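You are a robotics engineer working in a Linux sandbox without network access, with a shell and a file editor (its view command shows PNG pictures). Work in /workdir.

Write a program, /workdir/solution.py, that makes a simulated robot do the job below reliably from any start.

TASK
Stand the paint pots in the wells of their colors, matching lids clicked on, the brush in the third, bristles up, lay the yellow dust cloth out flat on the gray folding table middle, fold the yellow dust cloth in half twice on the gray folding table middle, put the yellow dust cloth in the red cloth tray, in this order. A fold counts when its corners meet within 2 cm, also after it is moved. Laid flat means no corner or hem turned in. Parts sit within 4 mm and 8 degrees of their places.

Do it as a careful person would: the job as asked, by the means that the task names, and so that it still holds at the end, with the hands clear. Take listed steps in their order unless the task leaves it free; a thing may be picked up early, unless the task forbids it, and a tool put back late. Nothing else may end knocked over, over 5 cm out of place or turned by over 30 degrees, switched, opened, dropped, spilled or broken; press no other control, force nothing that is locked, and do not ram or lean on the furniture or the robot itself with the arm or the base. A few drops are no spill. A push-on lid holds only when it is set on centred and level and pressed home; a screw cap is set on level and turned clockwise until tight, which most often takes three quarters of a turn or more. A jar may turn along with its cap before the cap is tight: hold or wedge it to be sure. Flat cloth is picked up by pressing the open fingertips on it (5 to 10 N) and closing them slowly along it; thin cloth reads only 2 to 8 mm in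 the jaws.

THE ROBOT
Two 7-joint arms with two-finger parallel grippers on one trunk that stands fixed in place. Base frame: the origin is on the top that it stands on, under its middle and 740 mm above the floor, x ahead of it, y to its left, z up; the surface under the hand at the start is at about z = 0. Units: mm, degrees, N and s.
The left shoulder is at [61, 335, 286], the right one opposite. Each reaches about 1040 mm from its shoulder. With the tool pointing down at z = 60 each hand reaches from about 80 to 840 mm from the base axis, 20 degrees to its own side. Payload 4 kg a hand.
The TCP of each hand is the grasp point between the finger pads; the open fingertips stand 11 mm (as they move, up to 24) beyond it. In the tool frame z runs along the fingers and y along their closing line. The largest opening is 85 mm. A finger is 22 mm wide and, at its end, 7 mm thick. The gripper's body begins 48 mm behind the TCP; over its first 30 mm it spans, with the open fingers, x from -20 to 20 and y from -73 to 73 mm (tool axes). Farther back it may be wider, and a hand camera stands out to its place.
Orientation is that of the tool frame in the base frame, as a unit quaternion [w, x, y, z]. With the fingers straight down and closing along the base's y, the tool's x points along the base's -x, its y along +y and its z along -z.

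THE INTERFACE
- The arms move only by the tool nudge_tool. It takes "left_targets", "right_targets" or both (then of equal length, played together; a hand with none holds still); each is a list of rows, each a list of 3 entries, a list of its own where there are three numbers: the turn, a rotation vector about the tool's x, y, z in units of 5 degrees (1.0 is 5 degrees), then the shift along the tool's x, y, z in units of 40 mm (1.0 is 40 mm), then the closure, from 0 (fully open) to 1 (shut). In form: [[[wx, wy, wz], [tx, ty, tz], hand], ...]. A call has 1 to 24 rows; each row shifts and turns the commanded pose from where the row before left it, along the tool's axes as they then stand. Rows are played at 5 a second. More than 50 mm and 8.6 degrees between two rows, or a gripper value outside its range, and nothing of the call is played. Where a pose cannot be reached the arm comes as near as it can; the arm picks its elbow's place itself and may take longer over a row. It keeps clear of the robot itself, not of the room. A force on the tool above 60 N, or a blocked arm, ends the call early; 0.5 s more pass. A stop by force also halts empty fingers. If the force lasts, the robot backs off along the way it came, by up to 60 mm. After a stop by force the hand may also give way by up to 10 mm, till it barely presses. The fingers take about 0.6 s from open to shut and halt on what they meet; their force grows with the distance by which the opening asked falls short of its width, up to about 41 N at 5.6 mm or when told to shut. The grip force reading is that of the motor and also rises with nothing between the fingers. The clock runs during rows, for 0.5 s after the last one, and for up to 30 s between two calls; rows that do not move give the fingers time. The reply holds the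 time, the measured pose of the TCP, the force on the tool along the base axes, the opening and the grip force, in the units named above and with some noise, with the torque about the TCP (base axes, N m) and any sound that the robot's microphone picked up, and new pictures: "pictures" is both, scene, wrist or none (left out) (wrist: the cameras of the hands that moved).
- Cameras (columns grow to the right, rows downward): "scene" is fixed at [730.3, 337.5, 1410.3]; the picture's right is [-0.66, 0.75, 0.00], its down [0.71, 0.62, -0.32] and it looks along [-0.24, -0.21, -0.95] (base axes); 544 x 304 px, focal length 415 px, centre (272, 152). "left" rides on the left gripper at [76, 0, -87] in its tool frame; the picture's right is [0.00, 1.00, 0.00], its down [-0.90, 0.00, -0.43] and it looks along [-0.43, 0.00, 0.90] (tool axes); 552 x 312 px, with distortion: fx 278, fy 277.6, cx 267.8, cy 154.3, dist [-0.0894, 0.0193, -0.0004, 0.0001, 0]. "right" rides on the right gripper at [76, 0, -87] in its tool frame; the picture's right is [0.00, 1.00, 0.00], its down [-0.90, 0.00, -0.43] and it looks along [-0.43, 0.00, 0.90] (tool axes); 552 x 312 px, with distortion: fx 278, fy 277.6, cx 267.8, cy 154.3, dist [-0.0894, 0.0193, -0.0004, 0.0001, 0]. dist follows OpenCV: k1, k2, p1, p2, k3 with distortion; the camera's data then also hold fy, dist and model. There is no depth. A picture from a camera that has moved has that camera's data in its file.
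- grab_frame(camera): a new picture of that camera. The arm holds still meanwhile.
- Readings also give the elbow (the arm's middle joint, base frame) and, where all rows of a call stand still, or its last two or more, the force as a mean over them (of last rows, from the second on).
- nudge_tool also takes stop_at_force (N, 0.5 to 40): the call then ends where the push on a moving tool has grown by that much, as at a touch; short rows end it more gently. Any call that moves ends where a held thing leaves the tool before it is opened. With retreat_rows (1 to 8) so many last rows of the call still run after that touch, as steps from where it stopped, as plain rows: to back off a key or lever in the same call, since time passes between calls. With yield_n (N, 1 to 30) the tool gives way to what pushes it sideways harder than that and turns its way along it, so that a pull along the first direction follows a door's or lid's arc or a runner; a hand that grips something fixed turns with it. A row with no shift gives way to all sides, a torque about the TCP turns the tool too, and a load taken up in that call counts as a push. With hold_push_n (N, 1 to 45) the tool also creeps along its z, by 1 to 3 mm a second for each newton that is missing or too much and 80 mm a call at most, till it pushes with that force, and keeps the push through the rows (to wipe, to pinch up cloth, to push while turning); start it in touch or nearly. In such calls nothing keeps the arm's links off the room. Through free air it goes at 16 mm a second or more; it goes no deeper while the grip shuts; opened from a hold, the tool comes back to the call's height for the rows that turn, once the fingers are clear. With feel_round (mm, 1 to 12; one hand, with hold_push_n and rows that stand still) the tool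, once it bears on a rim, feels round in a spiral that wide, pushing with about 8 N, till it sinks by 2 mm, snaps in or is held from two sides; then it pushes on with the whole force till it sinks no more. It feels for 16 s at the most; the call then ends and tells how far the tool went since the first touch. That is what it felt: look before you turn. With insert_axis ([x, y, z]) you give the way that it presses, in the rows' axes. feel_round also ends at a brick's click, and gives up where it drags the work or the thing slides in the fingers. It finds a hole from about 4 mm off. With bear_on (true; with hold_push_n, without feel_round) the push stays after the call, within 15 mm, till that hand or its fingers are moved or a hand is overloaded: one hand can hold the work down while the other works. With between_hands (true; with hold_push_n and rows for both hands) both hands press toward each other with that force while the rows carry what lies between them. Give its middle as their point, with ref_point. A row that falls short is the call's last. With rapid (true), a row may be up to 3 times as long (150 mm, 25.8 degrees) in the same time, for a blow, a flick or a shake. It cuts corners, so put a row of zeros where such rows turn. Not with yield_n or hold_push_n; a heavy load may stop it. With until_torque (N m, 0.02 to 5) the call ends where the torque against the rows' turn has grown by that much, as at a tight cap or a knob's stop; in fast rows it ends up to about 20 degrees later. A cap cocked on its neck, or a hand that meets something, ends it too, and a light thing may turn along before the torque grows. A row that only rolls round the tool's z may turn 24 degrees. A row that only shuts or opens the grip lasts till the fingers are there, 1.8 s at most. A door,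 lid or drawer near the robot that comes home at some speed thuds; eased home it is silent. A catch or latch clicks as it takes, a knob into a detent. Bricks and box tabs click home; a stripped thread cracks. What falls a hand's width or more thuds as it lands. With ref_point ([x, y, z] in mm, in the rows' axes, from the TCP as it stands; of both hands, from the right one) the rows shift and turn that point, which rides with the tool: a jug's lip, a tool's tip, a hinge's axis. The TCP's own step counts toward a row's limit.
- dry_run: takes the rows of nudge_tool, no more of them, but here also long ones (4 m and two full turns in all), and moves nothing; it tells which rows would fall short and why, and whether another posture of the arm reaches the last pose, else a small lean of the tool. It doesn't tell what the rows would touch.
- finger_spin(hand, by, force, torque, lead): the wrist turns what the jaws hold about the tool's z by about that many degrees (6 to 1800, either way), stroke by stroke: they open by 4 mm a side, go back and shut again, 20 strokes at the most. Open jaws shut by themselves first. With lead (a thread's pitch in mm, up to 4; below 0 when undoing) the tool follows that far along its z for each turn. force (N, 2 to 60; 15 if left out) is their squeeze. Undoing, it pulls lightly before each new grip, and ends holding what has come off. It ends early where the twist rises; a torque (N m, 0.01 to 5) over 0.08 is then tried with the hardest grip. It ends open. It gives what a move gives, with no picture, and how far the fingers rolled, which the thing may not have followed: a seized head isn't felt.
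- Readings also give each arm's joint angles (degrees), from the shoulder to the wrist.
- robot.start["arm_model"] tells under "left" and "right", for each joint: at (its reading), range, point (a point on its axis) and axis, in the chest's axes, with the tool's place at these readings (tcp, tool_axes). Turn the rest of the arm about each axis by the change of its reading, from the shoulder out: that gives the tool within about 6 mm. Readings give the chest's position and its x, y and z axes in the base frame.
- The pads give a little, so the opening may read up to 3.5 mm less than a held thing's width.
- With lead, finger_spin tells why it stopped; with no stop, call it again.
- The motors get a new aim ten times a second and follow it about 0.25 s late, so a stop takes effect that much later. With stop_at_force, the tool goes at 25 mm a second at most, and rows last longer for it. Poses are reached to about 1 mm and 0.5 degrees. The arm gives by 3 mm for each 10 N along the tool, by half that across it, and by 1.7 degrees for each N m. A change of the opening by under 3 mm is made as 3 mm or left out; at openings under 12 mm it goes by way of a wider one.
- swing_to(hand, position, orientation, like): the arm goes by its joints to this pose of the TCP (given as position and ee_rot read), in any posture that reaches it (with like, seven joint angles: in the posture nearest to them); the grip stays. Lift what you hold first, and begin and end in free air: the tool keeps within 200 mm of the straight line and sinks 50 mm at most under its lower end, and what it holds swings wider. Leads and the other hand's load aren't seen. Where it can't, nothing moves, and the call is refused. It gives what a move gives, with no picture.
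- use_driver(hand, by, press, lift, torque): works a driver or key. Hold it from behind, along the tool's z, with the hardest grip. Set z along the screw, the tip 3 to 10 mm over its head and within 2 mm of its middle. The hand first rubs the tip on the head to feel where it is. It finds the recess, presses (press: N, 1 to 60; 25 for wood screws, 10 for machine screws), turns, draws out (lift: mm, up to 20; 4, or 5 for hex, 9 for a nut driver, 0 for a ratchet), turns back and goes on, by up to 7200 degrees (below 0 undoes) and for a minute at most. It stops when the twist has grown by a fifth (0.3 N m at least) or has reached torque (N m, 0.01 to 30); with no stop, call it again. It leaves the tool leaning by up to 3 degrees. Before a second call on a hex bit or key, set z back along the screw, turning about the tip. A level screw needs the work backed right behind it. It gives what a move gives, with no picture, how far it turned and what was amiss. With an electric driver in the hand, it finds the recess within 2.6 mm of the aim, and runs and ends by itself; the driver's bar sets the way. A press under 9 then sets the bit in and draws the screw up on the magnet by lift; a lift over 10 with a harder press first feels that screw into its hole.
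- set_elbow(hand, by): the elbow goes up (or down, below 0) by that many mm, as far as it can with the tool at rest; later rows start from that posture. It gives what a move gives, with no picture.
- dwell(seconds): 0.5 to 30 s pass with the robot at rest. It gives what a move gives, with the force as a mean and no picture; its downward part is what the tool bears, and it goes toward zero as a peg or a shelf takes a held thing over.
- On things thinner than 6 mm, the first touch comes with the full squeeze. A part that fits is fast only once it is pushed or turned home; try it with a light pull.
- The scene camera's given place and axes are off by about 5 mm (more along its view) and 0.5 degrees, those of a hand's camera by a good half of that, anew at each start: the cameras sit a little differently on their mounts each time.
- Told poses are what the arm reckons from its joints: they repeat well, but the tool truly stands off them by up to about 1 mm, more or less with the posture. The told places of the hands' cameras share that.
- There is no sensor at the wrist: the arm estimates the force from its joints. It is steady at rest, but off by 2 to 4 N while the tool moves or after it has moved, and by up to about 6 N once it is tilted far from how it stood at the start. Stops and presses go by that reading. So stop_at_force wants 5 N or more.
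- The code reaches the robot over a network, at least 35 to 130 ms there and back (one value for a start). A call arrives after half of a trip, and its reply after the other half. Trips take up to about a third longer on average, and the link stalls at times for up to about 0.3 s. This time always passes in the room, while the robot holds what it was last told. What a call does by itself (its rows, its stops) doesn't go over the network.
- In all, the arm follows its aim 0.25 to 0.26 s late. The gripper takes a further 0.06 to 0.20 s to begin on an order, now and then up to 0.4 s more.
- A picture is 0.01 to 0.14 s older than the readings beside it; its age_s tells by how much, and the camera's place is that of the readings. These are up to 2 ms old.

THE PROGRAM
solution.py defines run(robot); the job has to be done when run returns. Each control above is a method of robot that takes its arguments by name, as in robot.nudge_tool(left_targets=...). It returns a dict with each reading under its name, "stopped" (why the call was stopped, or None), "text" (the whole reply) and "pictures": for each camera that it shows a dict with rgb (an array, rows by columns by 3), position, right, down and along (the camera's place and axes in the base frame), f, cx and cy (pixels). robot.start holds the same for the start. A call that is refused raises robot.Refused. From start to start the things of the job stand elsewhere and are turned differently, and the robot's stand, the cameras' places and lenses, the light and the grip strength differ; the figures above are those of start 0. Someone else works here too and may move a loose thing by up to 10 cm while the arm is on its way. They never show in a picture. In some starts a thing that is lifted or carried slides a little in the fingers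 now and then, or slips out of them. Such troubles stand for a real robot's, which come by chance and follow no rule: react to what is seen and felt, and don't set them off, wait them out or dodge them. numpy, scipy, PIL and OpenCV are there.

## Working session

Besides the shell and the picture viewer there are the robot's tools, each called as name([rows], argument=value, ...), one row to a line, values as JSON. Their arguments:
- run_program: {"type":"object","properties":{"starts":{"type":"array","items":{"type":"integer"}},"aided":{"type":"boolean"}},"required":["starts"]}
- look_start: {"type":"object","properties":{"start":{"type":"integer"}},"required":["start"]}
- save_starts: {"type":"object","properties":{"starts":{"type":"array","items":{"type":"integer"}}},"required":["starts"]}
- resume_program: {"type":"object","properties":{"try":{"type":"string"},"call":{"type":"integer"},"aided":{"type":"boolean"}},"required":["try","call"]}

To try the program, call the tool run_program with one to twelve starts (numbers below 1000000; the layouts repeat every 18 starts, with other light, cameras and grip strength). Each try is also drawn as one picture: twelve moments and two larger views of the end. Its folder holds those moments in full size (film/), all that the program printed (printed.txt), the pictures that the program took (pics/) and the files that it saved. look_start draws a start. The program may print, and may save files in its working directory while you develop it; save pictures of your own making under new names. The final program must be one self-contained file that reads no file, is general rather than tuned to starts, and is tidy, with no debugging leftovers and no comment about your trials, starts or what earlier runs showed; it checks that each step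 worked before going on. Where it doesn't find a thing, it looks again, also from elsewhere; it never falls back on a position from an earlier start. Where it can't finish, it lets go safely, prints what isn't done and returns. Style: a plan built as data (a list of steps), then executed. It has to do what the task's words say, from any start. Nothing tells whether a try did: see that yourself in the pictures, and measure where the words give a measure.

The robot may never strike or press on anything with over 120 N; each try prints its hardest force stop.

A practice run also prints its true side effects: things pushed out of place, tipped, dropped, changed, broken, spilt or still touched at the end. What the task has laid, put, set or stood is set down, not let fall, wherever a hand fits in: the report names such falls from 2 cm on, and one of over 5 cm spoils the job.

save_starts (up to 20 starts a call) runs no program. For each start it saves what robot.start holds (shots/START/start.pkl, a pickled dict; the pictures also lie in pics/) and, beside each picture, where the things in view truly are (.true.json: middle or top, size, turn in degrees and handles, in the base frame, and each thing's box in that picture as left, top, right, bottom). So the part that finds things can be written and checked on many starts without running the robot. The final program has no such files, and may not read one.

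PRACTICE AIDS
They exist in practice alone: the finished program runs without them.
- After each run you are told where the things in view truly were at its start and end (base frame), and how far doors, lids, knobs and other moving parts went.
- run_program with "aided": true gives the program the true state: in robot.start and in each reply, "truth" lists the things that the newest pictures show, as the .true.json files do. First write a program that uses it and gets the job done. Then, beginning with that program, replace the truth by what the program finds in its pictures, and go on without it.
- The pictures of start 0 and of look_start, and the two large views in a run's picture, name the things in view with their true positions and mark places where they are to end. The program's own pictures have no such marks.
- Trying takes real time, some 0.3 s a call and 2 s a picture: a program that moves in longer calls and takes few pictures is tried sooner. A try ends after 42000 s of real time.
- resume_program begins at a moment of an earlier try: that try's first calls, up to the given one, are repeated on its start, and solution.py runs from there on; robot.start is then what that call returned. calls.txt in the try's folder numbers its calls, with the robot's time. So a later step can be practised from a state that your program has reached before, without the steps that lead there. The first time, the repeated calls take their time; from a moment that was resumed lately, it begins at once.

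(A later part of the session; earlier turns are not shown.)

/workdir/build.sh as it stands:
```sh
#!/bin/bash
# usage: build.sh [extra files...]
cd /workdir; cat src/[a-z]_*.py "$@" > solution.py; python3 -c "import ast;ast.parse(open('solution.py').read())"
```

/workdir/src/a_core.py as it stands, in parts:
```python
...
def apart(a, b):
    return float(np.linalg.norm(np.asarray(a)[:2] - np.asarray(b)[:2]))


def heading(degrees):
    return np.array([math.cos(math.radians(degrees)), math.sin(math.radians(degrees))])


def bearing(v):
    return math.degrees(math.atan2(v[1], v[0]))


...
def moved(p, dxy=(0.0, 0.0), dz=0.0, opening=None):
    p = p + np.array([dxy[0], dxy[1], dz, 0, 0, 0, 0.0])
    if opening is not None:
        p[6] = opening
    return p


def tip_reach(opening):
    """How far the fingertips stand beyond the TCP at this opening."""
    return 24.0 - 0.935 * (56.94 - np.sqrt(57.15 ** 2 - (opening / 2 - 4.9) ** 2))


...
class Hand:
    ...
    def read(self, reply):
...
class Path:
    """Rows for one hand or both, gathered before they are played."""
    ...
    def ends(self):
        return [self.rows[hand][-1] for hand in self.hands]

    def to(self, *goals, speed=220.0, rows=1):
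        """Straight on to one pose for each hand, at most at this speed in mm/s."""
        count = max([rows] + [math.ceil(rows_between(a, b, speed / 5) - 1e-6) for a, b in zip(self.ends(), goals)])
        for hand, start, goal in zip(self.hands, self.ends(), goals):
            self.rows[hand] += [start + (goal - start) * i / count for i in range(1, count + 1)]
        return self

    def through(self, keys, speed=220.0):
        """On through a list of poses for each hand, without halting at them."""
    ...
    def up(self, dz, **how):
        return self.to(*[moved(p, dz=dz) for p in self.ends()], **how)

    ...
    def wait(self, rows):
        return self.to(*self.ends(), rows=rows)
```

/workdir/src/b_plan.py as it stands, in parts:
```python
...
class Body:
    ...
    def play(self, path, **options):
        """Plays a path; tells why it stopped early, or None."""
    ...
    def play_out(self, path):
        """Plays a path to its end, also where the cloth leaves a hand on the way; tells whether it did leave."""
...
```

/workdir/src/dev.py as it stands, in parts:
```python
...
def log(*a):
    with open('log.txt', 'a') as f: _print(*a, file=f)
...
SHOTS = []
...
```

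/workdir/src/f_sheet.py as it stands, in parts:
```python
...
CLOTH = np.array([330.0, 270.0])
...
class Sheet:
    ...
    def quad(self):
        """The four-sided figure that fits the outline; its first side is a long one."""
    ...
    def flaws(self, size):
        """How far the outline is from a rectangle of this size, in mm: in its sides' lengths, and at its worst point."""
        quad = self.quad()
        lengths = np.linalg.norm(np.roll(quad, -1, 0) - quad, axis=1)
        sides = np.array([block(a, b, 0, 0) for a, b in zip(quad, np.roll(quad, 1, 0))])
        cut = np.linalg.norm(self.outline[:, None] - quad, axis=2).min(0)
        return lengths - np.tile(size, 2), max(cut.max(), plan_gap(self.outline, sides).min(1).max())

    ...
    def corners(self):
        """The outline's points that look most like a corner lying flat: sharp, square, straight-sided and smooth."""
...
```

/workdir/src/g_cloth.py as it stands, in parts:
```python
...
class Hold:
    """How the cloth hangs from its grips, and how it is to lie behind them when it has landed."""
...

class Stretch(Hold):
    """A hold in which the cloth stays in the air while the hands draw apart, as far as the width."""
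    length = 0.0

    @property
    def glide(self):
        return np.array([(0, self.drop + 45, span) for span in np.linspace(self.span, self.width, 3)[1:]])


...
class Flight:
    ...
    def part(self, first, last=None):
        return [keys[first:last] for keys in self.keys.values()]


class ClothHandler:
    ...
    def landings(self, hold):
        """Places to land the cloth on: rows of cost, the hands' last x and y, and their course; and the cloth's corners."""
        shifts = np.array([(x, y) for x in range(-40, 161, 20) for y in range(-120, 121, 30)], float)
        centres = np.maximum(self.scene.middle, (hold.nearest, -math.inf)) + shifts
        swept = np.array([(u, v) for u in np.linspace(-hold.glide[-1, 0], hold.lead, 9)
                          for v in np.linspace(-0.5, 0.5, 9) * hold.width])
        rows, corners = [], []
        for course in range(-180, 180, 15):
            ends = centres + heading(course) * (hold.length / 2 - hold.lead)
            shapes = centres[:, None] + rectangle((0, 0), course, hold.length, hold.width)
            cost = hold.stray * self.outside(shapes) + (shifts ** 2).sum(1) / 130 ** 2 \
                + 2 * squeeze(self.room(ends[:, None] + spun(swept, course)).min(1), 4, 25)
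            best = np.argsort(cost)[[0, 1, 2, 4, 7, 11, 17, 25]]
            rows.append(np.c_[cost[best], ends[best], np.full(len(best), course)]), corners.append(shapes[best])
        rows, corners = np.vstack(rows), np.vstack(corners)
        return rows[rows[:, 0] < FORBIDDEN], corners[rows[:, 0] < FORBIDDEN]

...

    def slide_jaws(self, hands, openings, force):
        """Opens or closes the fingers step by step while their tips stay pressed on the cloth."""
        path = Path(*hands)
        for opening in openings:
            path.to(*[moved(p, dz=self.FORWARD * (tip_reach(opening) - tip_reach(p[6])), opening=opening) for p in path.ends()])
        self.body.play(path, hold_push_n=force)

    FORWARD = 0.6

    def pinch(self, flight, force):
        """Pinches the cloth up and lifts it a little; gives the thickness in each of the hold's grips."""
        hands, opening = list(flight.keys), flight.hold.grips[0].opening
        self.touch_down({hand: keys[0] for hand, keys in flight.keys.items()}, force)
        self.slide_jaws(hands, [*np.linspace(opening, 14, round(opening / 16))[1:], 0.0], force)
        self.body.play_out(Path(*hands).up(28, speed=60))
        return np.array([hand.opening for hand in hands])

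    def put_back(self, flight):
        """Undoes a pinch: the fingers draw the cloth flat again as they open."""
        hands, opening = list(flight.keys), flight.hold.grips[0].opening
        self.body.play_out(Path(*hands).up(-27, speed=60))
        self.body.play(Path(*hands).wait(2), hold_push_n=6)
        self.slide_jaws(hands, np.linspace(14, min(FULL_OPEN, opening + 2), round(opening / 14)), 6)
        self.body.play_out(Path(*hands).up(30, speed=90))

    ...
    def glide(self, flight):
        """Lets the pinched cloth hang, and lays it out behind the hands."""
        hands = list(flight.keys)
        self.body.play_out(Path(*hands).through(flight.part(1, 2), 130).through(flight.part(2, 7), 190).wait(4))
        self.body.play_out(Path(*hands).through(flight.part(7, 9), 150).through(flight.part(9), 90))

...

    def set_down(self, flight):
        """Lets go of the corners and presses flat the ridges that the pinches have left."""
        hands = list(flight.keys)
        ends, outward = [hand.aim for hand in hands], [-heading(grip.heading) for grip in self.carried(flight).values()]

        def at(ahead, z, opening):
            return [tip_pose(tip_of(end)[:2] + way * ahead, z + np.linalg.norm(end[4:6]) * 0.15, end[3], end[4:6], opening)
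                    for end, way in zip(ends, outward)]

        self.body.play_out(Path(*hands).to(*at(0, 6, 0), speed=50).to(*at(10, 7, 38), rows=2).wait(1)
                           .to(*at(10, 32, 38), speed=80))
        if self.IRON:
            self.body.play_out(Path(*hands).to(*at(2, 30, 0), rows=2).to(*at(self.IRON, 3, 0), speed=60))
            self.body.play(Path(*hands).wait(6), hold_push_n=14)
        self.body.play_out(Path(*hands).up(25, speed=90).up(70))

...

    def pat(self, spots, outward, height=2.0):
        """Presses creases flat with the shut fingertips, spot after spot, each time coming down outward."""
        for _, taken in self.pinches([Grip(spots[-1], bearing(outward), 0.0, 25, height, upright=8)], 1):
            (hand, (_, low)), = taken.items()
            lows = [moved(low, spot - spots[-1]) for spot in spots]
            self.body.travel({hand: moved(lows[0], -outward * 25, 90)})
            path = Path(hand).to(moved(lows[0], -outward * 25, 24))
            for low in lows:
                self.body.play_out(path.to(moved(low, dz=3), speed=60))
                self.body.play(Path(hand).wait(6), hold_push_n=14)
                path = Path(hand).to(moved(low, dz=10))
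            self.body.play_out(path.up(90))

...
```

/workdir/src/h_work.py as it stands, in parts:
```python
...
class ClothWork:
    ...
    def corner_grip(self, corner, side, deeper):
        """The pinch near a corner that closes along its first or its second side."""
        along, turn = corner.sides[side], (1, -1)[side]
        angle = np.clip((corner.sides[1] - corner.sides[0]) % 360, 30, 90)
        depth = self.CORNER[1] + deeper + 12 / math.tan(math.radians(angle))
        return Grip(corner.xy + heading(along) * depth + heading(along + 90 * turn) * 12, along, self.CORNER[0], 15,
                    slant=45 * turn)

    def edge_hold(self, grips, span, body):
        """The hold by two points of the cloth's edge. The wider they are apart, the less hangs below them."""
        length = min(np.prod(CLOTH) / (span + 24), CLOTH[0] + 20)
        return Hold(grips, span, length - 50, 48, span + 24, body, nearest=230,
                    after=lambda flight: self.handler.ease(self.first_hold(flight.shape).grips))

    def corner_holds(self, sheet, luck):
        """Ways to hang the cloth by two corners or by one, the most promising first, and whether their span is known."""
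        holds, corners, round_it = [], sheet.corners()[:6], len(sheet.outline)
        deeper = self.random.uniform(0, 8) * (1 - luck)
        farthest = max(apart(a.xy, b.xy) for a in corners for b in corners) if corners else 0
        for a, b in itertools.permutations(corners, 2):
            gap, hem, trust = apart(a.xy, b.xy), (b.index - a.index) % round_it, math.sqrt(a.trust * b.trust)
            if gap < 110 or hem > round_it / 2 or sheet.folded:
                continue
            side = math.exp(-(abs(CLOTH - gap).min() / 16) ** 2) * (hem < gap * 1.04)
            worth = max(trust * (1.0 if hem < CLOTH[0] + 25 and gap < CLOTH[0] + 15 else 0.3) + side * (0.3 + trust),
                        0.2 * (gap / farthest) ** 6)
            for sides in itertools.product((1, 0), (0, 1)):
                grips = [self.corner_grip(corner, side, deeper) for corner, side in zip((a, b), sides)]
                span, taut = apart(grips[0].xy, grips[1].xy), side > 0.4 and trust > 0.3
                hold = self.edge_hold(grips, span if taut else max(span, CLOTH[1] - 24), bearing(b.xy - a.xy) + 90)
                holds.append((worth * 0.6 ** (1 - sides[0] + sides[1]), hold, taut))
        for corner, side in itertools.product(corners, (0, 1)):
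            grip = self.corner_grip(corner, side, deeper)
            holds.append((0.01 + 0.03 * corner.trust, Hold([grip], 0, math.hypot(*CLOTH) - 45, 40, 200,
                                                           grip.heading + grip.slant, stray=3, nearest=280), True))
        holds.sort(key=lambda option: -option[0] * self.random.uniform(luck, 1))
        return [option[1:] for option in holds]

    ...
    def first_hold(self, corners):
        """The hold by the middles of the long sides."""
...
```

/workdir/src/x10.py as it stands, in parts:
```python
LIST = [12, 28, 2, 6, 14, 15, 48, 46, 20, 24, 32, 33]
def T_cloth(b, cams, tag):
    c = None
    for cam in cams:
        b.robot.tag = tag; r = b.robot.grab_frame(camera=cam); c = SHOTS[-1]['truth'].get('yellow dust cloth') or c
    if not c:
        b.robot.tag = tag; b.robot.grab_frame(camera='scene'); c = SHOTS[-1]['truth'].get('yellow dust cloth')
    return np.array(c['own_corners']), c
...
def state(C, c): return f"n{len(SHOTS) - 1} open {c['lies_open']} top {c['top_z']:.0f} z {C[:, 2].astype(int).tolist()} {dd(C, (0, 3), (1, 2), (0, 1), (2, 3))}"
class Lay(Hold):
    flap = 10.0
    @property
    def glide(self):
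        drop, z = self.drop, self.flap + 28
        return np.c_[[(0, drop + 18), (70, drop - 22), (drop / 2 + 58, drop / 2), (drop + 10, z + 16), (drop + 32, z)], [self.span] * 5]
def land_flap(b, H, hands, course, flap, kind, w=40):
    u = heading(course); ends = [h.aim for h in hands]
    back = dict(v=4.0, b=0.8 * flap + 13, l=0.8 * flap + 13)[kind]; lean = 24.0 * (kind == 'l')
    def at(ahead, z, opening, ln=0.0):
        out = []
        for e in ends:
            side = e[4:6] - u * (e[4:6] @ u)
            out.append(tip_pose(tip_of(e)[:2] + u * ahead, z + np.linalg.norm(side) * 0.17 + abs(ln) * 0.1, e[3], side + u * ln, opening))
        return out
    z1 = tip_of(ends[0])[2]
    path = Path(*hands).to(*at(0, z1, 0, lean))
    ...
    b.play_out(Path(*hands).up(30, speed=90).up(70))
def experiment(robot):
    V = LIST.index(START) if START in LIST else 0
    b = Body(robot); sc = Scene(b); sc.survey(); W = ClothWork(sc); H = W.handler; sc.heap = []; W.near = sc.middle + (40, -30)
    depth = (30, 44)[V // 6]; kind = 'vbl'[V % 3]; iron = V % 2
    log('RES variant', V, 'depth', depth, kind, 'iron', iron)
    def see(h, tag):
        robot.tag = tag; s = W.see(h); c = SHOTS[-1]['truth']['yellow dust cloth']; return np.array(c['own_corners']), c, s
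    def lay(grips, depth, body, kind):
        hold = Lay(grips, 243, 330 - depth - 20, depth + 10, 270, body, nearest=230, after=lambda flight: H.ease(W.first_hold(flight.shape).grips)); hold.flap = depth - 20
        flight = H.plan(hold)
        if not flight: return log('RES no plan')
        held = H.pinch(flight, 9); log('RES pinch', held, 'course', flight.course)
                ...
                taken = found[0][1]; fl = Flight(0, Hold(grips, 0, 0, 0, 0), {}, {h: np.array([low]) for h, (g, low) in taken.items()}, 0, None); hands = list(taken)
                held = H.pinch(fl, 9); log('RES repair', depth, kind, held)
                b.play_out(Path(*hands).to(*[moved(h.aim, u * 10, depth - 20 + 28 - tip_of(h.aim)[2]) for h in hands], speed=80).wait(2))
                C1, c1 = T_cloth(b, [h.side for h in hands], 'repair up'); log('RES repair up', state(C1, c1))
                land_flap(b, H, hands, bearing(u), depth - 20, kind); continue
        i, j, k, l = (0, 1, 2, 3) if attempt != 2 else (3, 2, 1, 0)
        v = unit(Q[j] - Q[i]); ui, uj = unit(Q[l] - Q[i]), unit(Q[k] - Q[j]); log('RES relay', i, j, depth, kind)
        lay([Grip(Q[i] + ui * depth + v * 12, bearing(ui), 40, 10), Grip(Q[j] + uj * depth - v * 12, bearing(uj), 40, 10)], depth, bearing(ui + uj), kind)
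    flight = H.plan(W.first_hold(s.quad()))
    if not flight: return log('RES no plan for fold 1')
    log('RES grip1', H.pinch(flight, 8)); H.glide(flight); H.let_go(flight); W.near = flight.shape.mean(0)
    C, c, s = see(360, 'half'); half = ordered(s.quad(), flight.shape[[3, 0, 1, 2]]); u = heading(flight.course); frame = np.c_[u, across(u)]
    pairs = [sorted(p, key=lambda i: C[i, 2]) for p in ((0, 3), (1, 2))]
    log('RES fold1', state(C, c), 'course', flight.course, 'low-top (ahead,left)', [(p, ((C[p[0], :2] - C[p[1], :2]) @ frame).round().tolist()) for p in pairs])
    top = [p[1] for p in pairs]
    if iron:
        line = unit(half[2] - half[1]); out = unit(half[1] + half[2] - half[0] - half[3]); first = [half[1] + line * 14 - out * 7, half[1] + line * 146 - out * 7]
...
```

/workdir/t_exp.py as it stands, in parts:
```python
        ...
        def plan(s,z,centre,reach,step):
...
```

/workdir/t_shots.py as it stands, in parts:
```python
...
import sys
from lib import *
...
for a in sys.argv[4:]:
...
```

```bash
cd /workdir; python3 t_shots.py 018 4 0.85 12:7,8,9,10 28:7,8,9,10 46:7,8,9,10 24:7,8,9,10 12:12,13,15,16; grep -E "^SHOT (7|8|9|10|11) " runs/018_start28/log.txt runs/018_start12/log.txt runs/018_start46/log.txt runs/018_start24/log.txt| cut -c1-170
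```

```text
runs/018_start28/log.txt:SHOT 7 heap CLOTH [[262, 132, 1], [138, 107, 14], [199, -33, 1], [410, 22, 1]] open 0.32 top 70.0
runs/018_start28/log.txt:SHOT 8 landed CLOTH [[288, 305, 1], [55, 165, 1], [191, -68, 2], [425, 68, 1]] open 0.82 top 21.0
runs/018_start28/log.txt:SHOT 9 landed CLOTH [[288, 305, 1], [55, 165, 1], [191, -68, 2], [425, 68, 1]] open 0.82 top 22.0
runs/018_start28/log.txt:SHOT 10 laid CLOTH [[328, 239, 1], [94, 100, 1], [228, -129, 15], [462, 4, 9]] open 0.81 top 15.0
runs/018_start28/log.txt:SHOT 11 look<see<see CLOTH [[328, 239, 1], [94, 100, 1], [228, -129, 15], [462, 4, 9]] open 0.81 top 15.0
runs/018_start12/log.txt:SHOT 7 heap CLOTH [[327, 94, 1], [197, 115, 1], [180, -45, 2], [403, -5, 1]] open 0.34 top 61.0
runs/018_start12/log.txt:SHOT 8 landed CLOTH [[240, 309, 1], [48, 117, 1], [250, -86, 1], [438, 89, 1]] open 0.87 top 25.0
runs/018_start12/log.txt:SHOT 9 landed CLOTH [[240, 309, 1], [48, 117, 1], [250, -86, 1], [438, 89, 1]] open 0.87 top 25.0
runs/018_start12/log.txt:SHOT 10 laid CLOTH [[247, 309, 1], [51, 118, 1], [288, -111, 1], [476, 62, 1]] open 0.98 top 18.0
runs/018_start12/log.txt:SHOT 11 look<see<see CLOTH [[247, 309, 1], [51, 118, 1], [288, -111, 1], [476, 62, 1]] open 0.98 top 18.0
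runs/018_start46/log.txt:SHOT 7 heap CLOTH [[262, 132, 1], [138, 107, 14], [199, -33, 1], [410, 22, 1]] open 0.32 top 70.0
runs/018_start46/log.txt:SHOT 8 landed CLOTH [[290, 264, 1], [59, 122, 1], [179, -83, 1], [420, 46, 1]] open 0.78 top 23.0
runs/018_start46/log.txt:SHOT 9 landed CLOTH [[290, 264, 1], [59, 122, 1], [179, -83, 1], [420, 46, 1]] open 0.78 top 23.0
runs/018_start46/log.txt:SHOT 10 laid CLOTH [[339, 225, 1], [96, 101, 1], [215, -151, 1], [461, -35, 1]] open 0.86 top 25.0
runs/018_start46/log.txt:SHOT 11 look<see<see CLOTH [[339, 225, 1], [96, 101, 1], [215, -151, 1], [461, -35, 1]] open 0.86 top 25.0
runs/018_start24/log.txt:SHOT 7 heap CLOTH [[252, 144, 1], [121, 141, 23], [195, -2, 9], [375, 55, 3]] open 0.28 top 68.0
runs/018_start24/log.txt:SHOT 8 landed CLOTH [[211, 317, 1], [30, 117, 1], [209, -55, 16], [394, 140, 1]] open 0.82 top 25.0
runs/018_start24/log.txt:SHOT 9 landed CLOTH [[211, 317, 1], [30, 117, 1], [210, -55, 16], [394, 140, 1]] open 0.82 top 25.0
runs/018_start24/log.txt:SHOT 10 laid CLOTH [[238, 307, 1], [51, 112, 1], [250, -91, 1], [422, 111, 1]] open 0.85 top 29.0
runs/018_start24/log.txt:SHOT 11 look<see<see CLOTH [[238, 307, 1], [51, 112, 1], [250, -91, 1], [422, 111, 1]] open 0.85 top 29.0
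```

View /workdir/v/a.png

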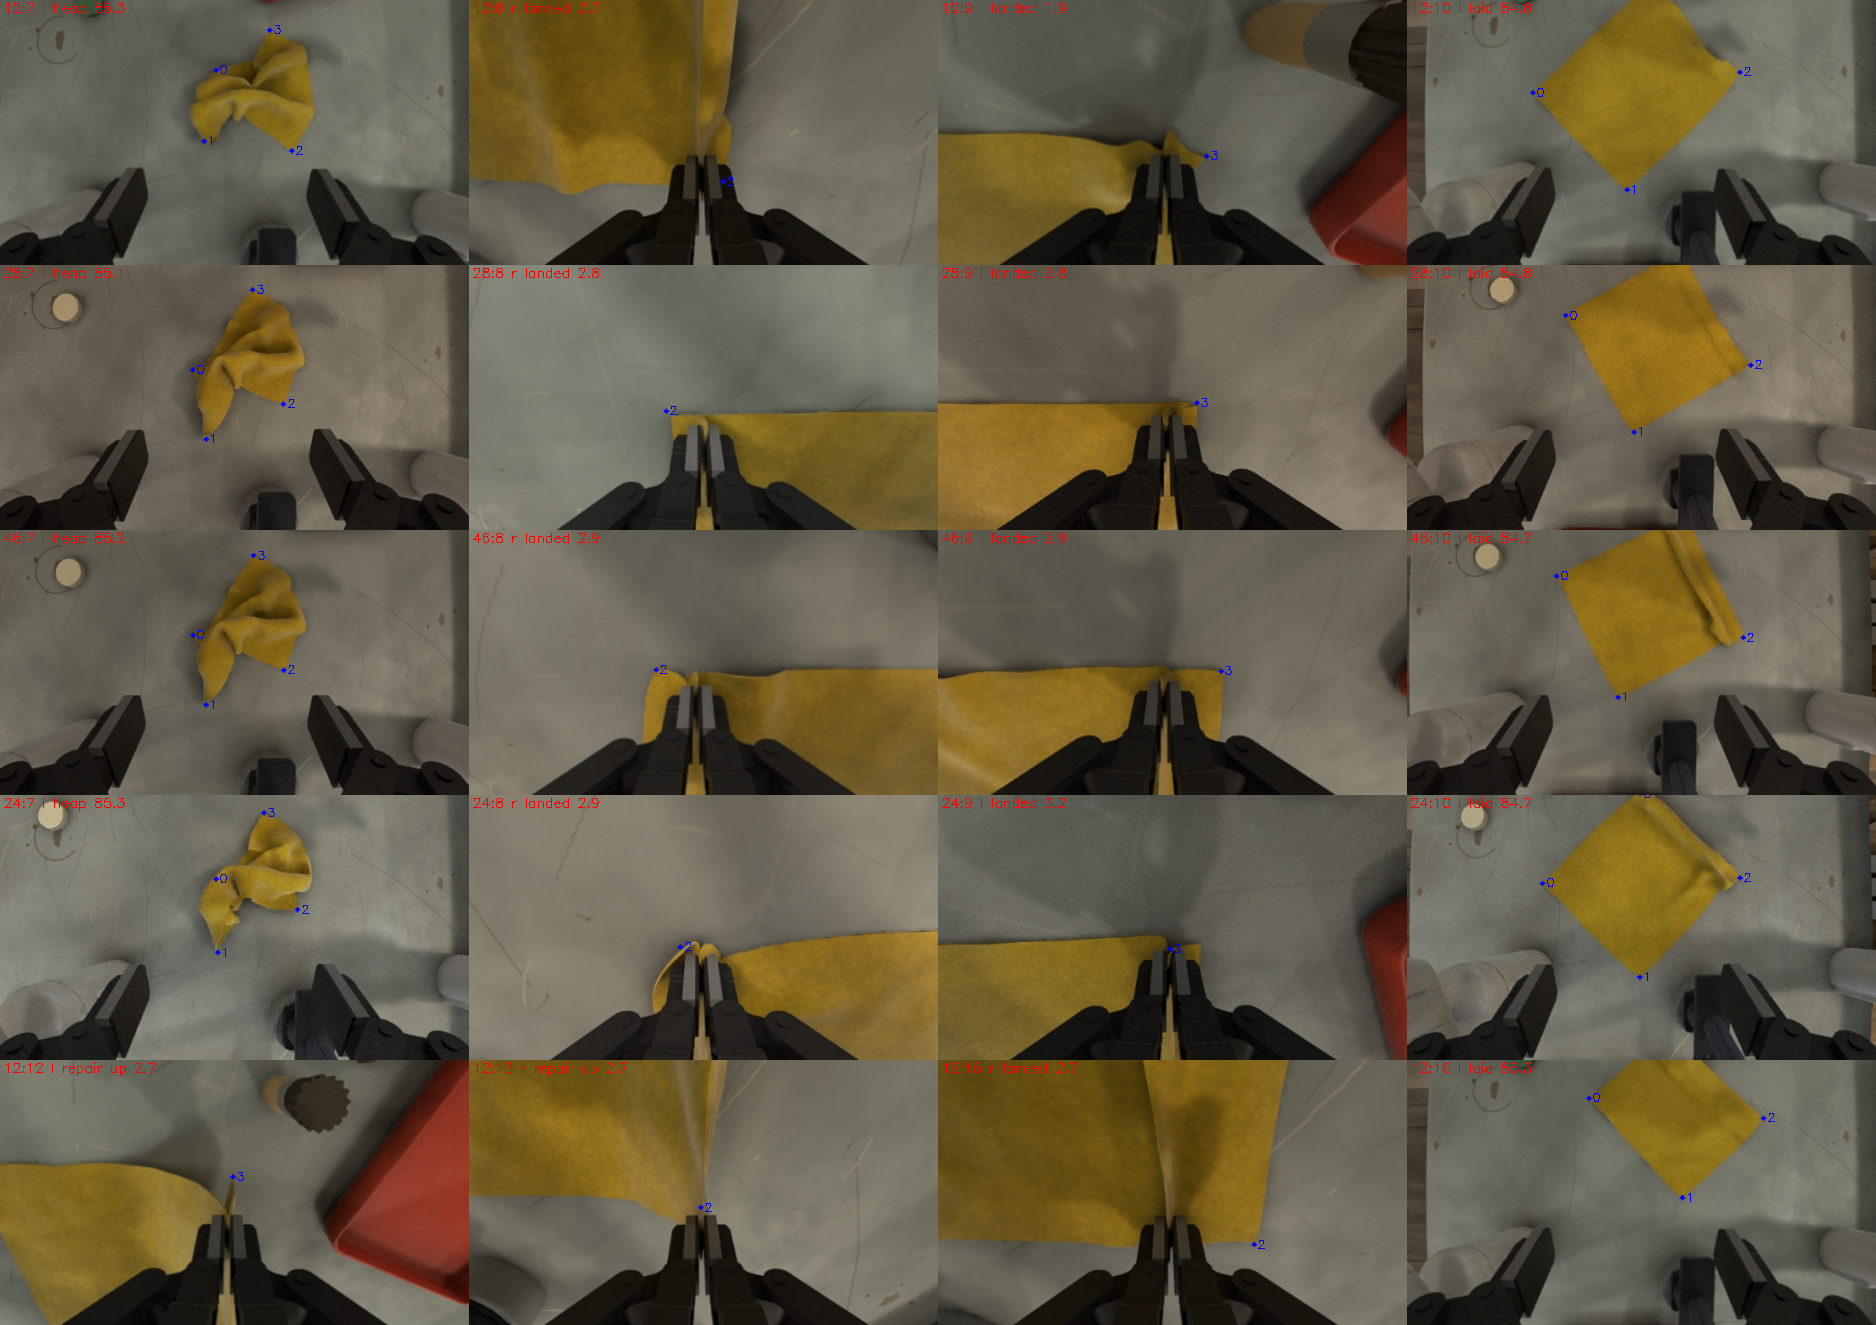

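```bash
cd /workdir; tail -32 runs/018_start2/log.txt | cut -c1-200 | head -24; tail -3 runs/018_start2/log.txt | cut -c1-250; grep -n -B1 -A2 -E "land_flap|glide<" runs/018_start6/log.txt | sed -n 1,26p | cut -c1-170
```

```text
     r 50.1 183.6 94.3 15.1 0.0 0.0 1.4 | err 0.2 0.0 0.3 0.0 | F 0.1 -1.0 -1.6 | q 81 42 -17 89 15 51 -88
[116.9] play_out<land_flap<lay rows 9 real 20  
     l 288.0 242.8 30.2 15.4 -4.7 -1.1 2.4 | err 0.5 -0.3 0.5 -0.1 | F -0.6 -1.6 3.2 | q 13 31 -6 140 2 14 -36
     r 51.3 179.8 30.6 15.1 -0.0 0.2 1.4 | err 0.4 0.1 1.6 0.0 | F 0.9 -0.9 1.1 | q 82 47 -15 93 16 42 -89
SHOT 12 landed CLOTH [[293, 265, 1], [35, 189, 1], [132, -62, 1], [387, 44, 1]] open 0.81 top 23.0
SHOT 13 landed CLOTH [[293, 264, 1], [35, 189, 1], [132, -62, 1], [387, 44, 1]] open 0.81 top 23.0
[118.2] land_flap<lay<experiment rows 3 real 11 {'hold_push_n': 7} 
     l 287.6 242.5 28.5 15.4 -4.7 -1.1 2.4 | err 0.1 -0.6 -1.2 -0.1 | F 0.7 0.1 3.1 | q 13 31 -6 140 2 13 -36
     r 51.3 179.7 26.8 15.1 0.1 0.2 0.0 | err 0.0 -0.1 -3.8 0.0 | F 0.5 -0.3 6.5 | q 82 48 -15 93 16 41 -89
[120.9] land_flap<lay<experiment rows 7 real 23 {'hold_push_n': 7} 
     l 274.2 293.2 23.7 15.3 -4.4 -1.4 43.9 | err 0.1 0.5 -3.4 -0.1 | F -0.4 -0.2 4.8 | q 2 32 -6 144 6 8 -29
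     r 36.5 228.5 23.8 15.1 -0.1 0.8 44.9 | err -1.3 -1.4 0.3 0.0 | F 0.2 -6.0 6.1 | q 84 52 -14 82 16 47 -89
[121.6] play_out<land_flap<lay rows 4 real 8  stopped in row 1 (left hand): the arm was blocked (arm near the other arm); the commanded pose is now the meas
     l 274.2 293.2 24.0 15.3 -4.6 -1.3 43.5 | err 0.1 0.0 -98.3 0.0 | F 0.2 -0.5 -0.1 | q 2 31 -6 144 6 9 -29
     r 36.2 228.4 24.2 15.2 -0.0 1.0 43.9 | err -0.3 -0.1 -97.7 0.1 | F -0.3 0.3 -0.2 | q 84 52 -14 82 16 46 -89
RES CRASH Traceback (most recent call last):
  File "solution.py", line 2359, in run
    try: experiment(spied(robot))
         ~~~~~~~~~~^^^^^^^^^^^^^^
  File "solution.py", line 2309, in experiment
    lay([Grip(Q[i] + ui * depth + v * 12, bearing(ui), 40, 10), Grip(Q[j] + uj * depth - v * 12, bearing(uj), 40, 10)], depth, bearing(ui + uj), kind)
    ~~~^^^^^^^^^^^^^^^^^^^^^^^^^^^^^^^^^^^^^^^^^^^^^^^^^^^^^^^^^^^^^^^^^^^^^^^^^^^^^^^^^^^^^^^^^^^^^^^^^^^^^^^^^^^^^^^^^^^^^^^^^^^^^^^^^^^^^^^^^^^^^^^
  File "solution.py", line 2283, in lay
    H.glide(flight); land_flap(b, H, list(flight.keys), flight.course, hold.flap, kind); W.near = flight.shape.mean(0)
    raise Trouble(f"the way is barred: {stopped}")
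<run_path>.Trouble: the way is barred: stopped in row 1 (left hand): the arm was blocked (arm near the other arm); the commanded pose is now the measured one

67-RES pinch [2.9 2.9] course -45.0
68:[73.4] play_out<glide<lay rows 24 real 35  
69-     r 8.4 170.6 321.7 225.2 -0.1 0.1 2.9 | err 0.1 0.7 -0.3 0.2 | F 1.9 1.2 -0.8 | q 84 28 -20 68 9 85 122
70-     l 183.2 343.7 318.8 45.2 -8.9 -1.1 2.9 | err -0.7 1.7 -2.9 0.2 | F -1.7 -0.5 0.1 | q 33 -23 24 120 6 89 -57
71:[77.8] play_out<glide<lay rows 18 real 35  
72-     r 229.2 -50.8 61.9 225.2 -0.1 -0.1 2.9 | err 0.2 -0.1 -0.1 0.2 | F 0.2 1.3 -0.1 | q 50 29 -12 127 13 25 153
73-     l 400.4 120.3 61.7 44.7 0.0 0.0 2.9 | err -0.4 -0.8 -0.3 -0.3 | F -0.4 0.2 0.8 | q 39 34 10 115 -11 33 -66
74:[79.6] play_out<land_flap<lay rows 6 real 13  
75-     r 225.4 -47.2 28.8 225.2 -0.0 -0.3 2.9 | err -0.7 0.7 -0.2 0.2 | F 0.3 1.7 0.2 | q 53 34 -9 128 16 19 150
76-     l 396.9 123.2 28.9 44.8 0.0 0.0 2.9 | err -1.0 -0.7 -0.1 -0.2 | F 1.0 2.5 0.2 | q 38 37 9 116 -12 27 -65
--
78-SHOT 9 landed CLOTH [[214, 328, 1], [25, 134, 1], [225, -68, 1], [419, 122, 1]] open 0.89 top 20.0
79:[81.0] land_flap<lay<experiment rows 3 real 10 {'hold_push_n': 7} 
80-     r 225.8 -46.8 26.0 225.0 0.0 -0.1 2.9 | err -0.3 1.1 -3.0 0.0 | F 1.1 1.0 6.7 | q 53 34 -8 129 16 18 150
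81-     l 397.2 123.1 25.5 44.7 -0.2 -0.2 2.9 | err -0.7 -0.8 -3.5 -0.3 | F -1.1 2.6 8.2 | q 37 38 8 116 -12 26 -64
82:[83.0] land_flap<lay<experiment rows 7 real 12 {'hold_push_n': 7} 
83-     r 253.1 -74.8 23.5 225.2 -0.1 0.1 44.8 | err -0.4 -0.3 0.9 0.1 | F -1.0 0.5 5.4 | q 45 34 -10 130 18 17 154
84-     l 425.1 96.2 23.3 44.8 -0.2 -0.2 44.5 | err 0.2 0.8 1.6 0.1 | F -1.2 1.4 7.2 | q 39 41 9 109 -12 31 -66
85:[84.4] play_out<land_flap<lay rows 4 real 5  
86-     r 253.4 -74.9 121.2 225.0 -0.1 -0.0 44.5 | err 0.3 -0.1 -0.7 -0.1 | F 1.3 -0.3 -0.8 | q 37 20 -19 125 11 37 161
87-     l 424.6 96.1 120.7 45.0 0.0 -0.1 43.9 | err -0.5 -0.1 -0.4 0.3 | F 0.5 1.6 -0.5 | q 41 30 13 105 -9 46 -69
--
131-RES repair up n13 open 0.89 top 71 z [1, 1, 24, 1] 03:332 12:256 01:272 23:266
132:[120.9] play_out<land_flap<experiment rows 9 real 20  
133-     l 389.4 138.1 29.5 -134.6 -2.7 -2.7 0.0 | err 0.2 0.5 -0.1 0.0 | F 0.2 1.3 0.0 | q 23 37 -6 118 0 26 108
134-     r 216.3 -38.1 29.4 45.2 2.9 2.8 2.9 | err 0.0 0.0 -0.2 -0.0 | F 2.0 0.9 0.4 | q 60 33 -4 132 16 12 -34
```

```bash
cd /workdir; mkdir -p old/src_018; cp src/*.py old/src_018/; python3 - <<'E'
import re
s=open('src/g_cloth.py').read()
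s=s.replace('''class Stretch(Hold):''','''class Lay(Hold):
    """A hold by an edge. Its glide ends straight down, so that the held hem lands ahead, and with a stroke onward."""
    OVER, SLANT = 38.0, -4.0

    @property
    def length(self):
        return self.drop + self.lead + 20

    @property
    def glide(self):
        drop, end = self.drop, self.drop + 32
        return np.c_[[(0, drop + 18), (70, drop - 22), (drop / 2 + 58, drop / 2), (drop + 10, self.OVER + 16), (end, self.OVER),
                      (end + self.SLANT, 5), (end + 35, 5)], [self.span] * 7]


class Stretch(Hold):''')
s=s.replace('''through(flight.part(9), 90))''','''through(flight.part(9, 11), 90))''')
a=s.index('    def set_down(self, flight):'); b=s.index('    def pat(self')
s=s[:a]+'''    def set_down(self, flight):
        """Lands the held hem. The fingers open, pressed on it, as they stroke onward, and so draw the pinches flat."""
        hands, landed = list(flight.keys), [moved(keys[-2], dz=np.linalg.norm(keys[-2, 4:6]) * 0.17) for keys in flight.keys.values()]
        self.body.play_out(Path(*hands).to(*landed, speed=60).wait(1))
        self.body.play(Path(*hands).wait(3), hold_push_n=7)
        self.slide_jaws(hands, [*np.linspace(12, 44, 5), 44, 44], 7, (flight.part(-1)[0][0] - flight.part(-2)[0][0])[:2])
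        self.body.play_out(Path(*hands).up(30, speed=90).up(70))

'''+s[b:]
s=s.replace('''    def slide_jaws(self, hands, openings, force):
        """Opens or closes the fingers step by step while their tips stay pressed on the cloth."""
        path = Path(*hands)
        for opening in openings:
            path.to(*[moved(p, dz=self.FORWARD * (tip_reach(opening) - tip_reach(p[6])), opening=opening) for p in path.ends()])
        self.body.play(path, hold_push_n=force)

    FORWARD = 0.6
''','''    def slide_jaws(self, hands, openings, force, stroke=(0.0, 0.0)):
        """Opens or closes the fingers step by step while their tips stay pressed on the cloth."""
        path, step = Path(*hands), np.array(stroke) / len(openings)
        for opening in openings:
            path.to(*[moved(p, step, 0.6 * (tip_reach(opening) - tip_reach(p[6])), opening) for p in path.ends()])
        self.body.play(path.wait(2) if step.any() else path, hold_push_n=force)
''')
s=s.replace('''[*np.linspace(12, 44, 5), 44, 44], 7, (flight.part(-1)[0][0] - flight.part(-2)[0][0])[:2])''','''np.linspace(12, 44, 5), 7, heading(flight.course) * np.diff(flight.hold.glide[-2:, 0]))''')
s=s.replace("np.linspace(-hold.glide[-1, 0], hold.lead, 9)","np.linspace(-hold.glide[-1, 0], hold.lead + 10, 9)")
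open('src/g_cloth.py','w').write(s)
s=open('src/h_work.py').read()
s=s.replace("return Hold(grips, span, length - 50, 48, span + 24, body, nearest=230,","return Lay(grips, span, length - self.CORNER[1] - 20, self.CORNER[1], span + 24, body, nearest=230,")
s=s.replace('''Hold([grip], 0, math.hypot(*CLOTH) - 45, 40, 200,
                                                           grip''','''Lay([grip], 0, math.hypot(*CLOTH) - 45, 30, 200,
                                                          grip''')
open('src/h_work.py','w').write(s)
s=open('src/x10.py').read()
a=s.index('class Lay(Hold):'); b=s.index('def experiment')
s=s[:a]+s[b:]
a=s.index("    depth = (30, 44)"); b=s.index("    flight = H.plan(W.first_hold(s.quad()))")
s=s[:a]+'''    Lay.OVER, Lay.SLANT = ((38, -4), (28, -4), (38, 6), (30, 4))[V % 4]; iron = V % 2; depth = (30, 27, 30)[V // 4]
    log('RES variant', V, 'depth', depth, Lay.OVER, Lay.SLANT, 'iron', iron); W.CORNER = (40, depth, 9); Lay.OVER += depth - 30
    def see(h, tag):
        robot.tag = tag; s = W.see(h); c = SHOTS[-1]['truth']['yellow dust cloth']; return np.array(c['own_corners']), c, s
    def flat(C, c): return c['lies_open'] >= 0.97 and min(apart(C[0], C[3]), apart(C[1], C[2])) > 321 and min(apart(C[0], C[1]), apart(C[2], C[3])) > 262
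    for attempt in range(5):
        C, c, s = see(470 if attempt else 430, 'laid')
        if attempt: log('RES laid', round(b.reply['clock']), state(C, c), 'flaws', *s.flaws(CLOTH))
        if flat(C, c): break
        if attempt == 4: return
        for pair in ((2, 3), (0, 1))[::1 - 2 * (attempt % 2)]:
            a, e = (min(s.corners(), key=lambda k: apart(k.xy, C[i])) for i in pair)
            if (e.index - a.index) % len(s.outline) > len(s.outline) / 2: a, e = e, a
            flight = H.plan(W.edge_hold([W.corner_grip(a, 1, 0), W.corner_grip(e, 0, 0)], 243, bearing(e.xy - a.xy) + 90))
            if flight: break
        else: return log('RES no plan')
        held = H.pinch(flight, 9); log('RES pinch', pair, held, 'course', flight.course); cams = [h.side for h in flight.keys]
        if held.min() < 1.5: H.put_back(flight); continue
        H.glide(flight); C, c = T_cloth(b, cams, 'over'); log('RES over', state(C, c)); H.set_down(flight); W.near = flight.shape.mean(0)
'''+s[b:]
s=s.replace("LIST = [12, 28, 2, 6, 14, 15, 48, 46, 20, 24, 32, 33]","LIST = [6, 24, 42, 60, 12, 48, 66, 84, 28, 46, 64, 82]")
open('src/x11.py','w').write(s)
E
./build.sh src/dev.py src/x11.py; python3 t_exp.py 6 28 2>&1 | cut -c1-170 | grep -v -E "land |rehang"
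```

```text
RES variant 0 depth 30 38 -4 iron 0
RES pinch (2, 3) [4. 4.] course -60.0
RES over n2 open 0.9 top 68 z [1, 1, 3, 3] 03:330 12:330 01:270 23:270
RES laid 55 n3 open 0.9 top 68 z [1, 1, 3, 3] 03:330 12:330 01:270 23:270 flaws [-0.7 -0.7 -0.7 -0.7] 1.8309326372533825
RES pinch (0, 1) [4. 4.] course 120.0
RES over n5 open 1.0 top 68 z [1, 1, 3, 3] 03:330 12:330 01:270 23:270
RES laid 93 n6 open 1.0 top 68 z [1, 1, 3, 3] 03:330 12:330 01:270 23:270 flaws [-0.7 -0.7 -0.7 -0.7] 1.8309326372534067
RES grip1 [4. 4.]
RES fold1 n7 open 0.5 top 68 z [1, 1, 3, 3] 03:165 12:165 01:269 23:269 course -30.0 low-top (ahead,left) [([0, 3], [165.0, -0.0]), ([1, 2], [165.0, -0.0])]
RES grip2 64 [3.0, 3.0] course 45.0 top layer [3, 2]
RES hang n9 tipz 121 OB IB IT OT ahead [210 253  -7 -50] left [  47 -113 -182  -23] z [3 1 1 3] SPREAD 316 top 68.0 [3.0, 3.0]
RES touch n11 tipz 81 OB IB IT OT ahead [ 140  183  -77 -120] left [  48 -112 -181  -22] z [3 1 1 3] SPREAD 316 top 68.0 [3.0, 3.0]
RES released n19 tipz 119 OB IB IT OT ahead [  31   73 -187 -229] left [  47 -112 -182  -23] z [3 1 1 3] SPREAD 316 top 68.0 [36.00000000000001, 36.00000000000001]
RES quarter n20 open 0.5 top 68 z [1, 1, 3, 3] 03:165 12:165 01:269 23:269 [104.3  30.3 104.3  30.3] 1.8966141124894618
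RES variant 8 depth 30 38 -4 iron 0
RES pinch (2, 3) [4. 4.] course -90.0
RES over n2 open 0.9 top 70 z [1, 1, 3, 3] 03:330 12:330 01:270 23:270
RES laid 38 n3 open 0.9 top 70 z [1, 1, 3, 3] 03:330 12:330 01:270 23:270 flaws [-0.  0.  0.  0.] 1.494417039997545
RES pinch (0, 1) [4. 4.] course 105.0
RES over n5 open 1.0 top 70 z [1, 1, 3, 3] 03:330 12:330 01:270 23:270
RES laid 73 n6 open 1.0 top 70 z [1, 1, 3, 3] 03:330 12:330 01:270 23:270 flaws [-0.8  0.2 -0.8  0.2] 1.7624664550779146
RES grip1 [4. 4.]
RES fold1 n7 open 0.5 top 70 z [1, 1, 3, 3] 03:165 12:165 01:270 23:270 course -75.0 low-top (ahead,left) [([0, 3], [165.0, 0.0]), ([1, 2], [165.0, 0.0])]
RES grip2 54 [3.0, 3.0] course 15.0 top layer [3, 2]
RES hang n9 tipz 127 OB IB IT OT ahead [198 198 -72 -72] left [  25 -140 -140   25] z [3 1 1 3] SPREAD 317 top 70.0 [3.0, 3.0]
RES touch n11 tipz 87 OB IB IT OT ahead [ 128  128 -142 -142] left [  25 -140 -140   25] z [3 1 1 3] SPREAD 317 top 70.0 [3.0, 3.0]
RES released n19 tipz 120 OB IB IT OT ahead [  13   13 -257 -257] left [  25 -140 -140   25] z [3 1 1 3] SPREAD 317 top 70.0 [36.00000000000001, 36.00000000000001]
RES quarter n20 open 0.5 top 70 z [1, 1, 3, 3] 03:165 12:165 01:270 23:270 [105.2  30.7 105.2  30.7] 1.7705106032801654
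6 184 s
28 148 s
```

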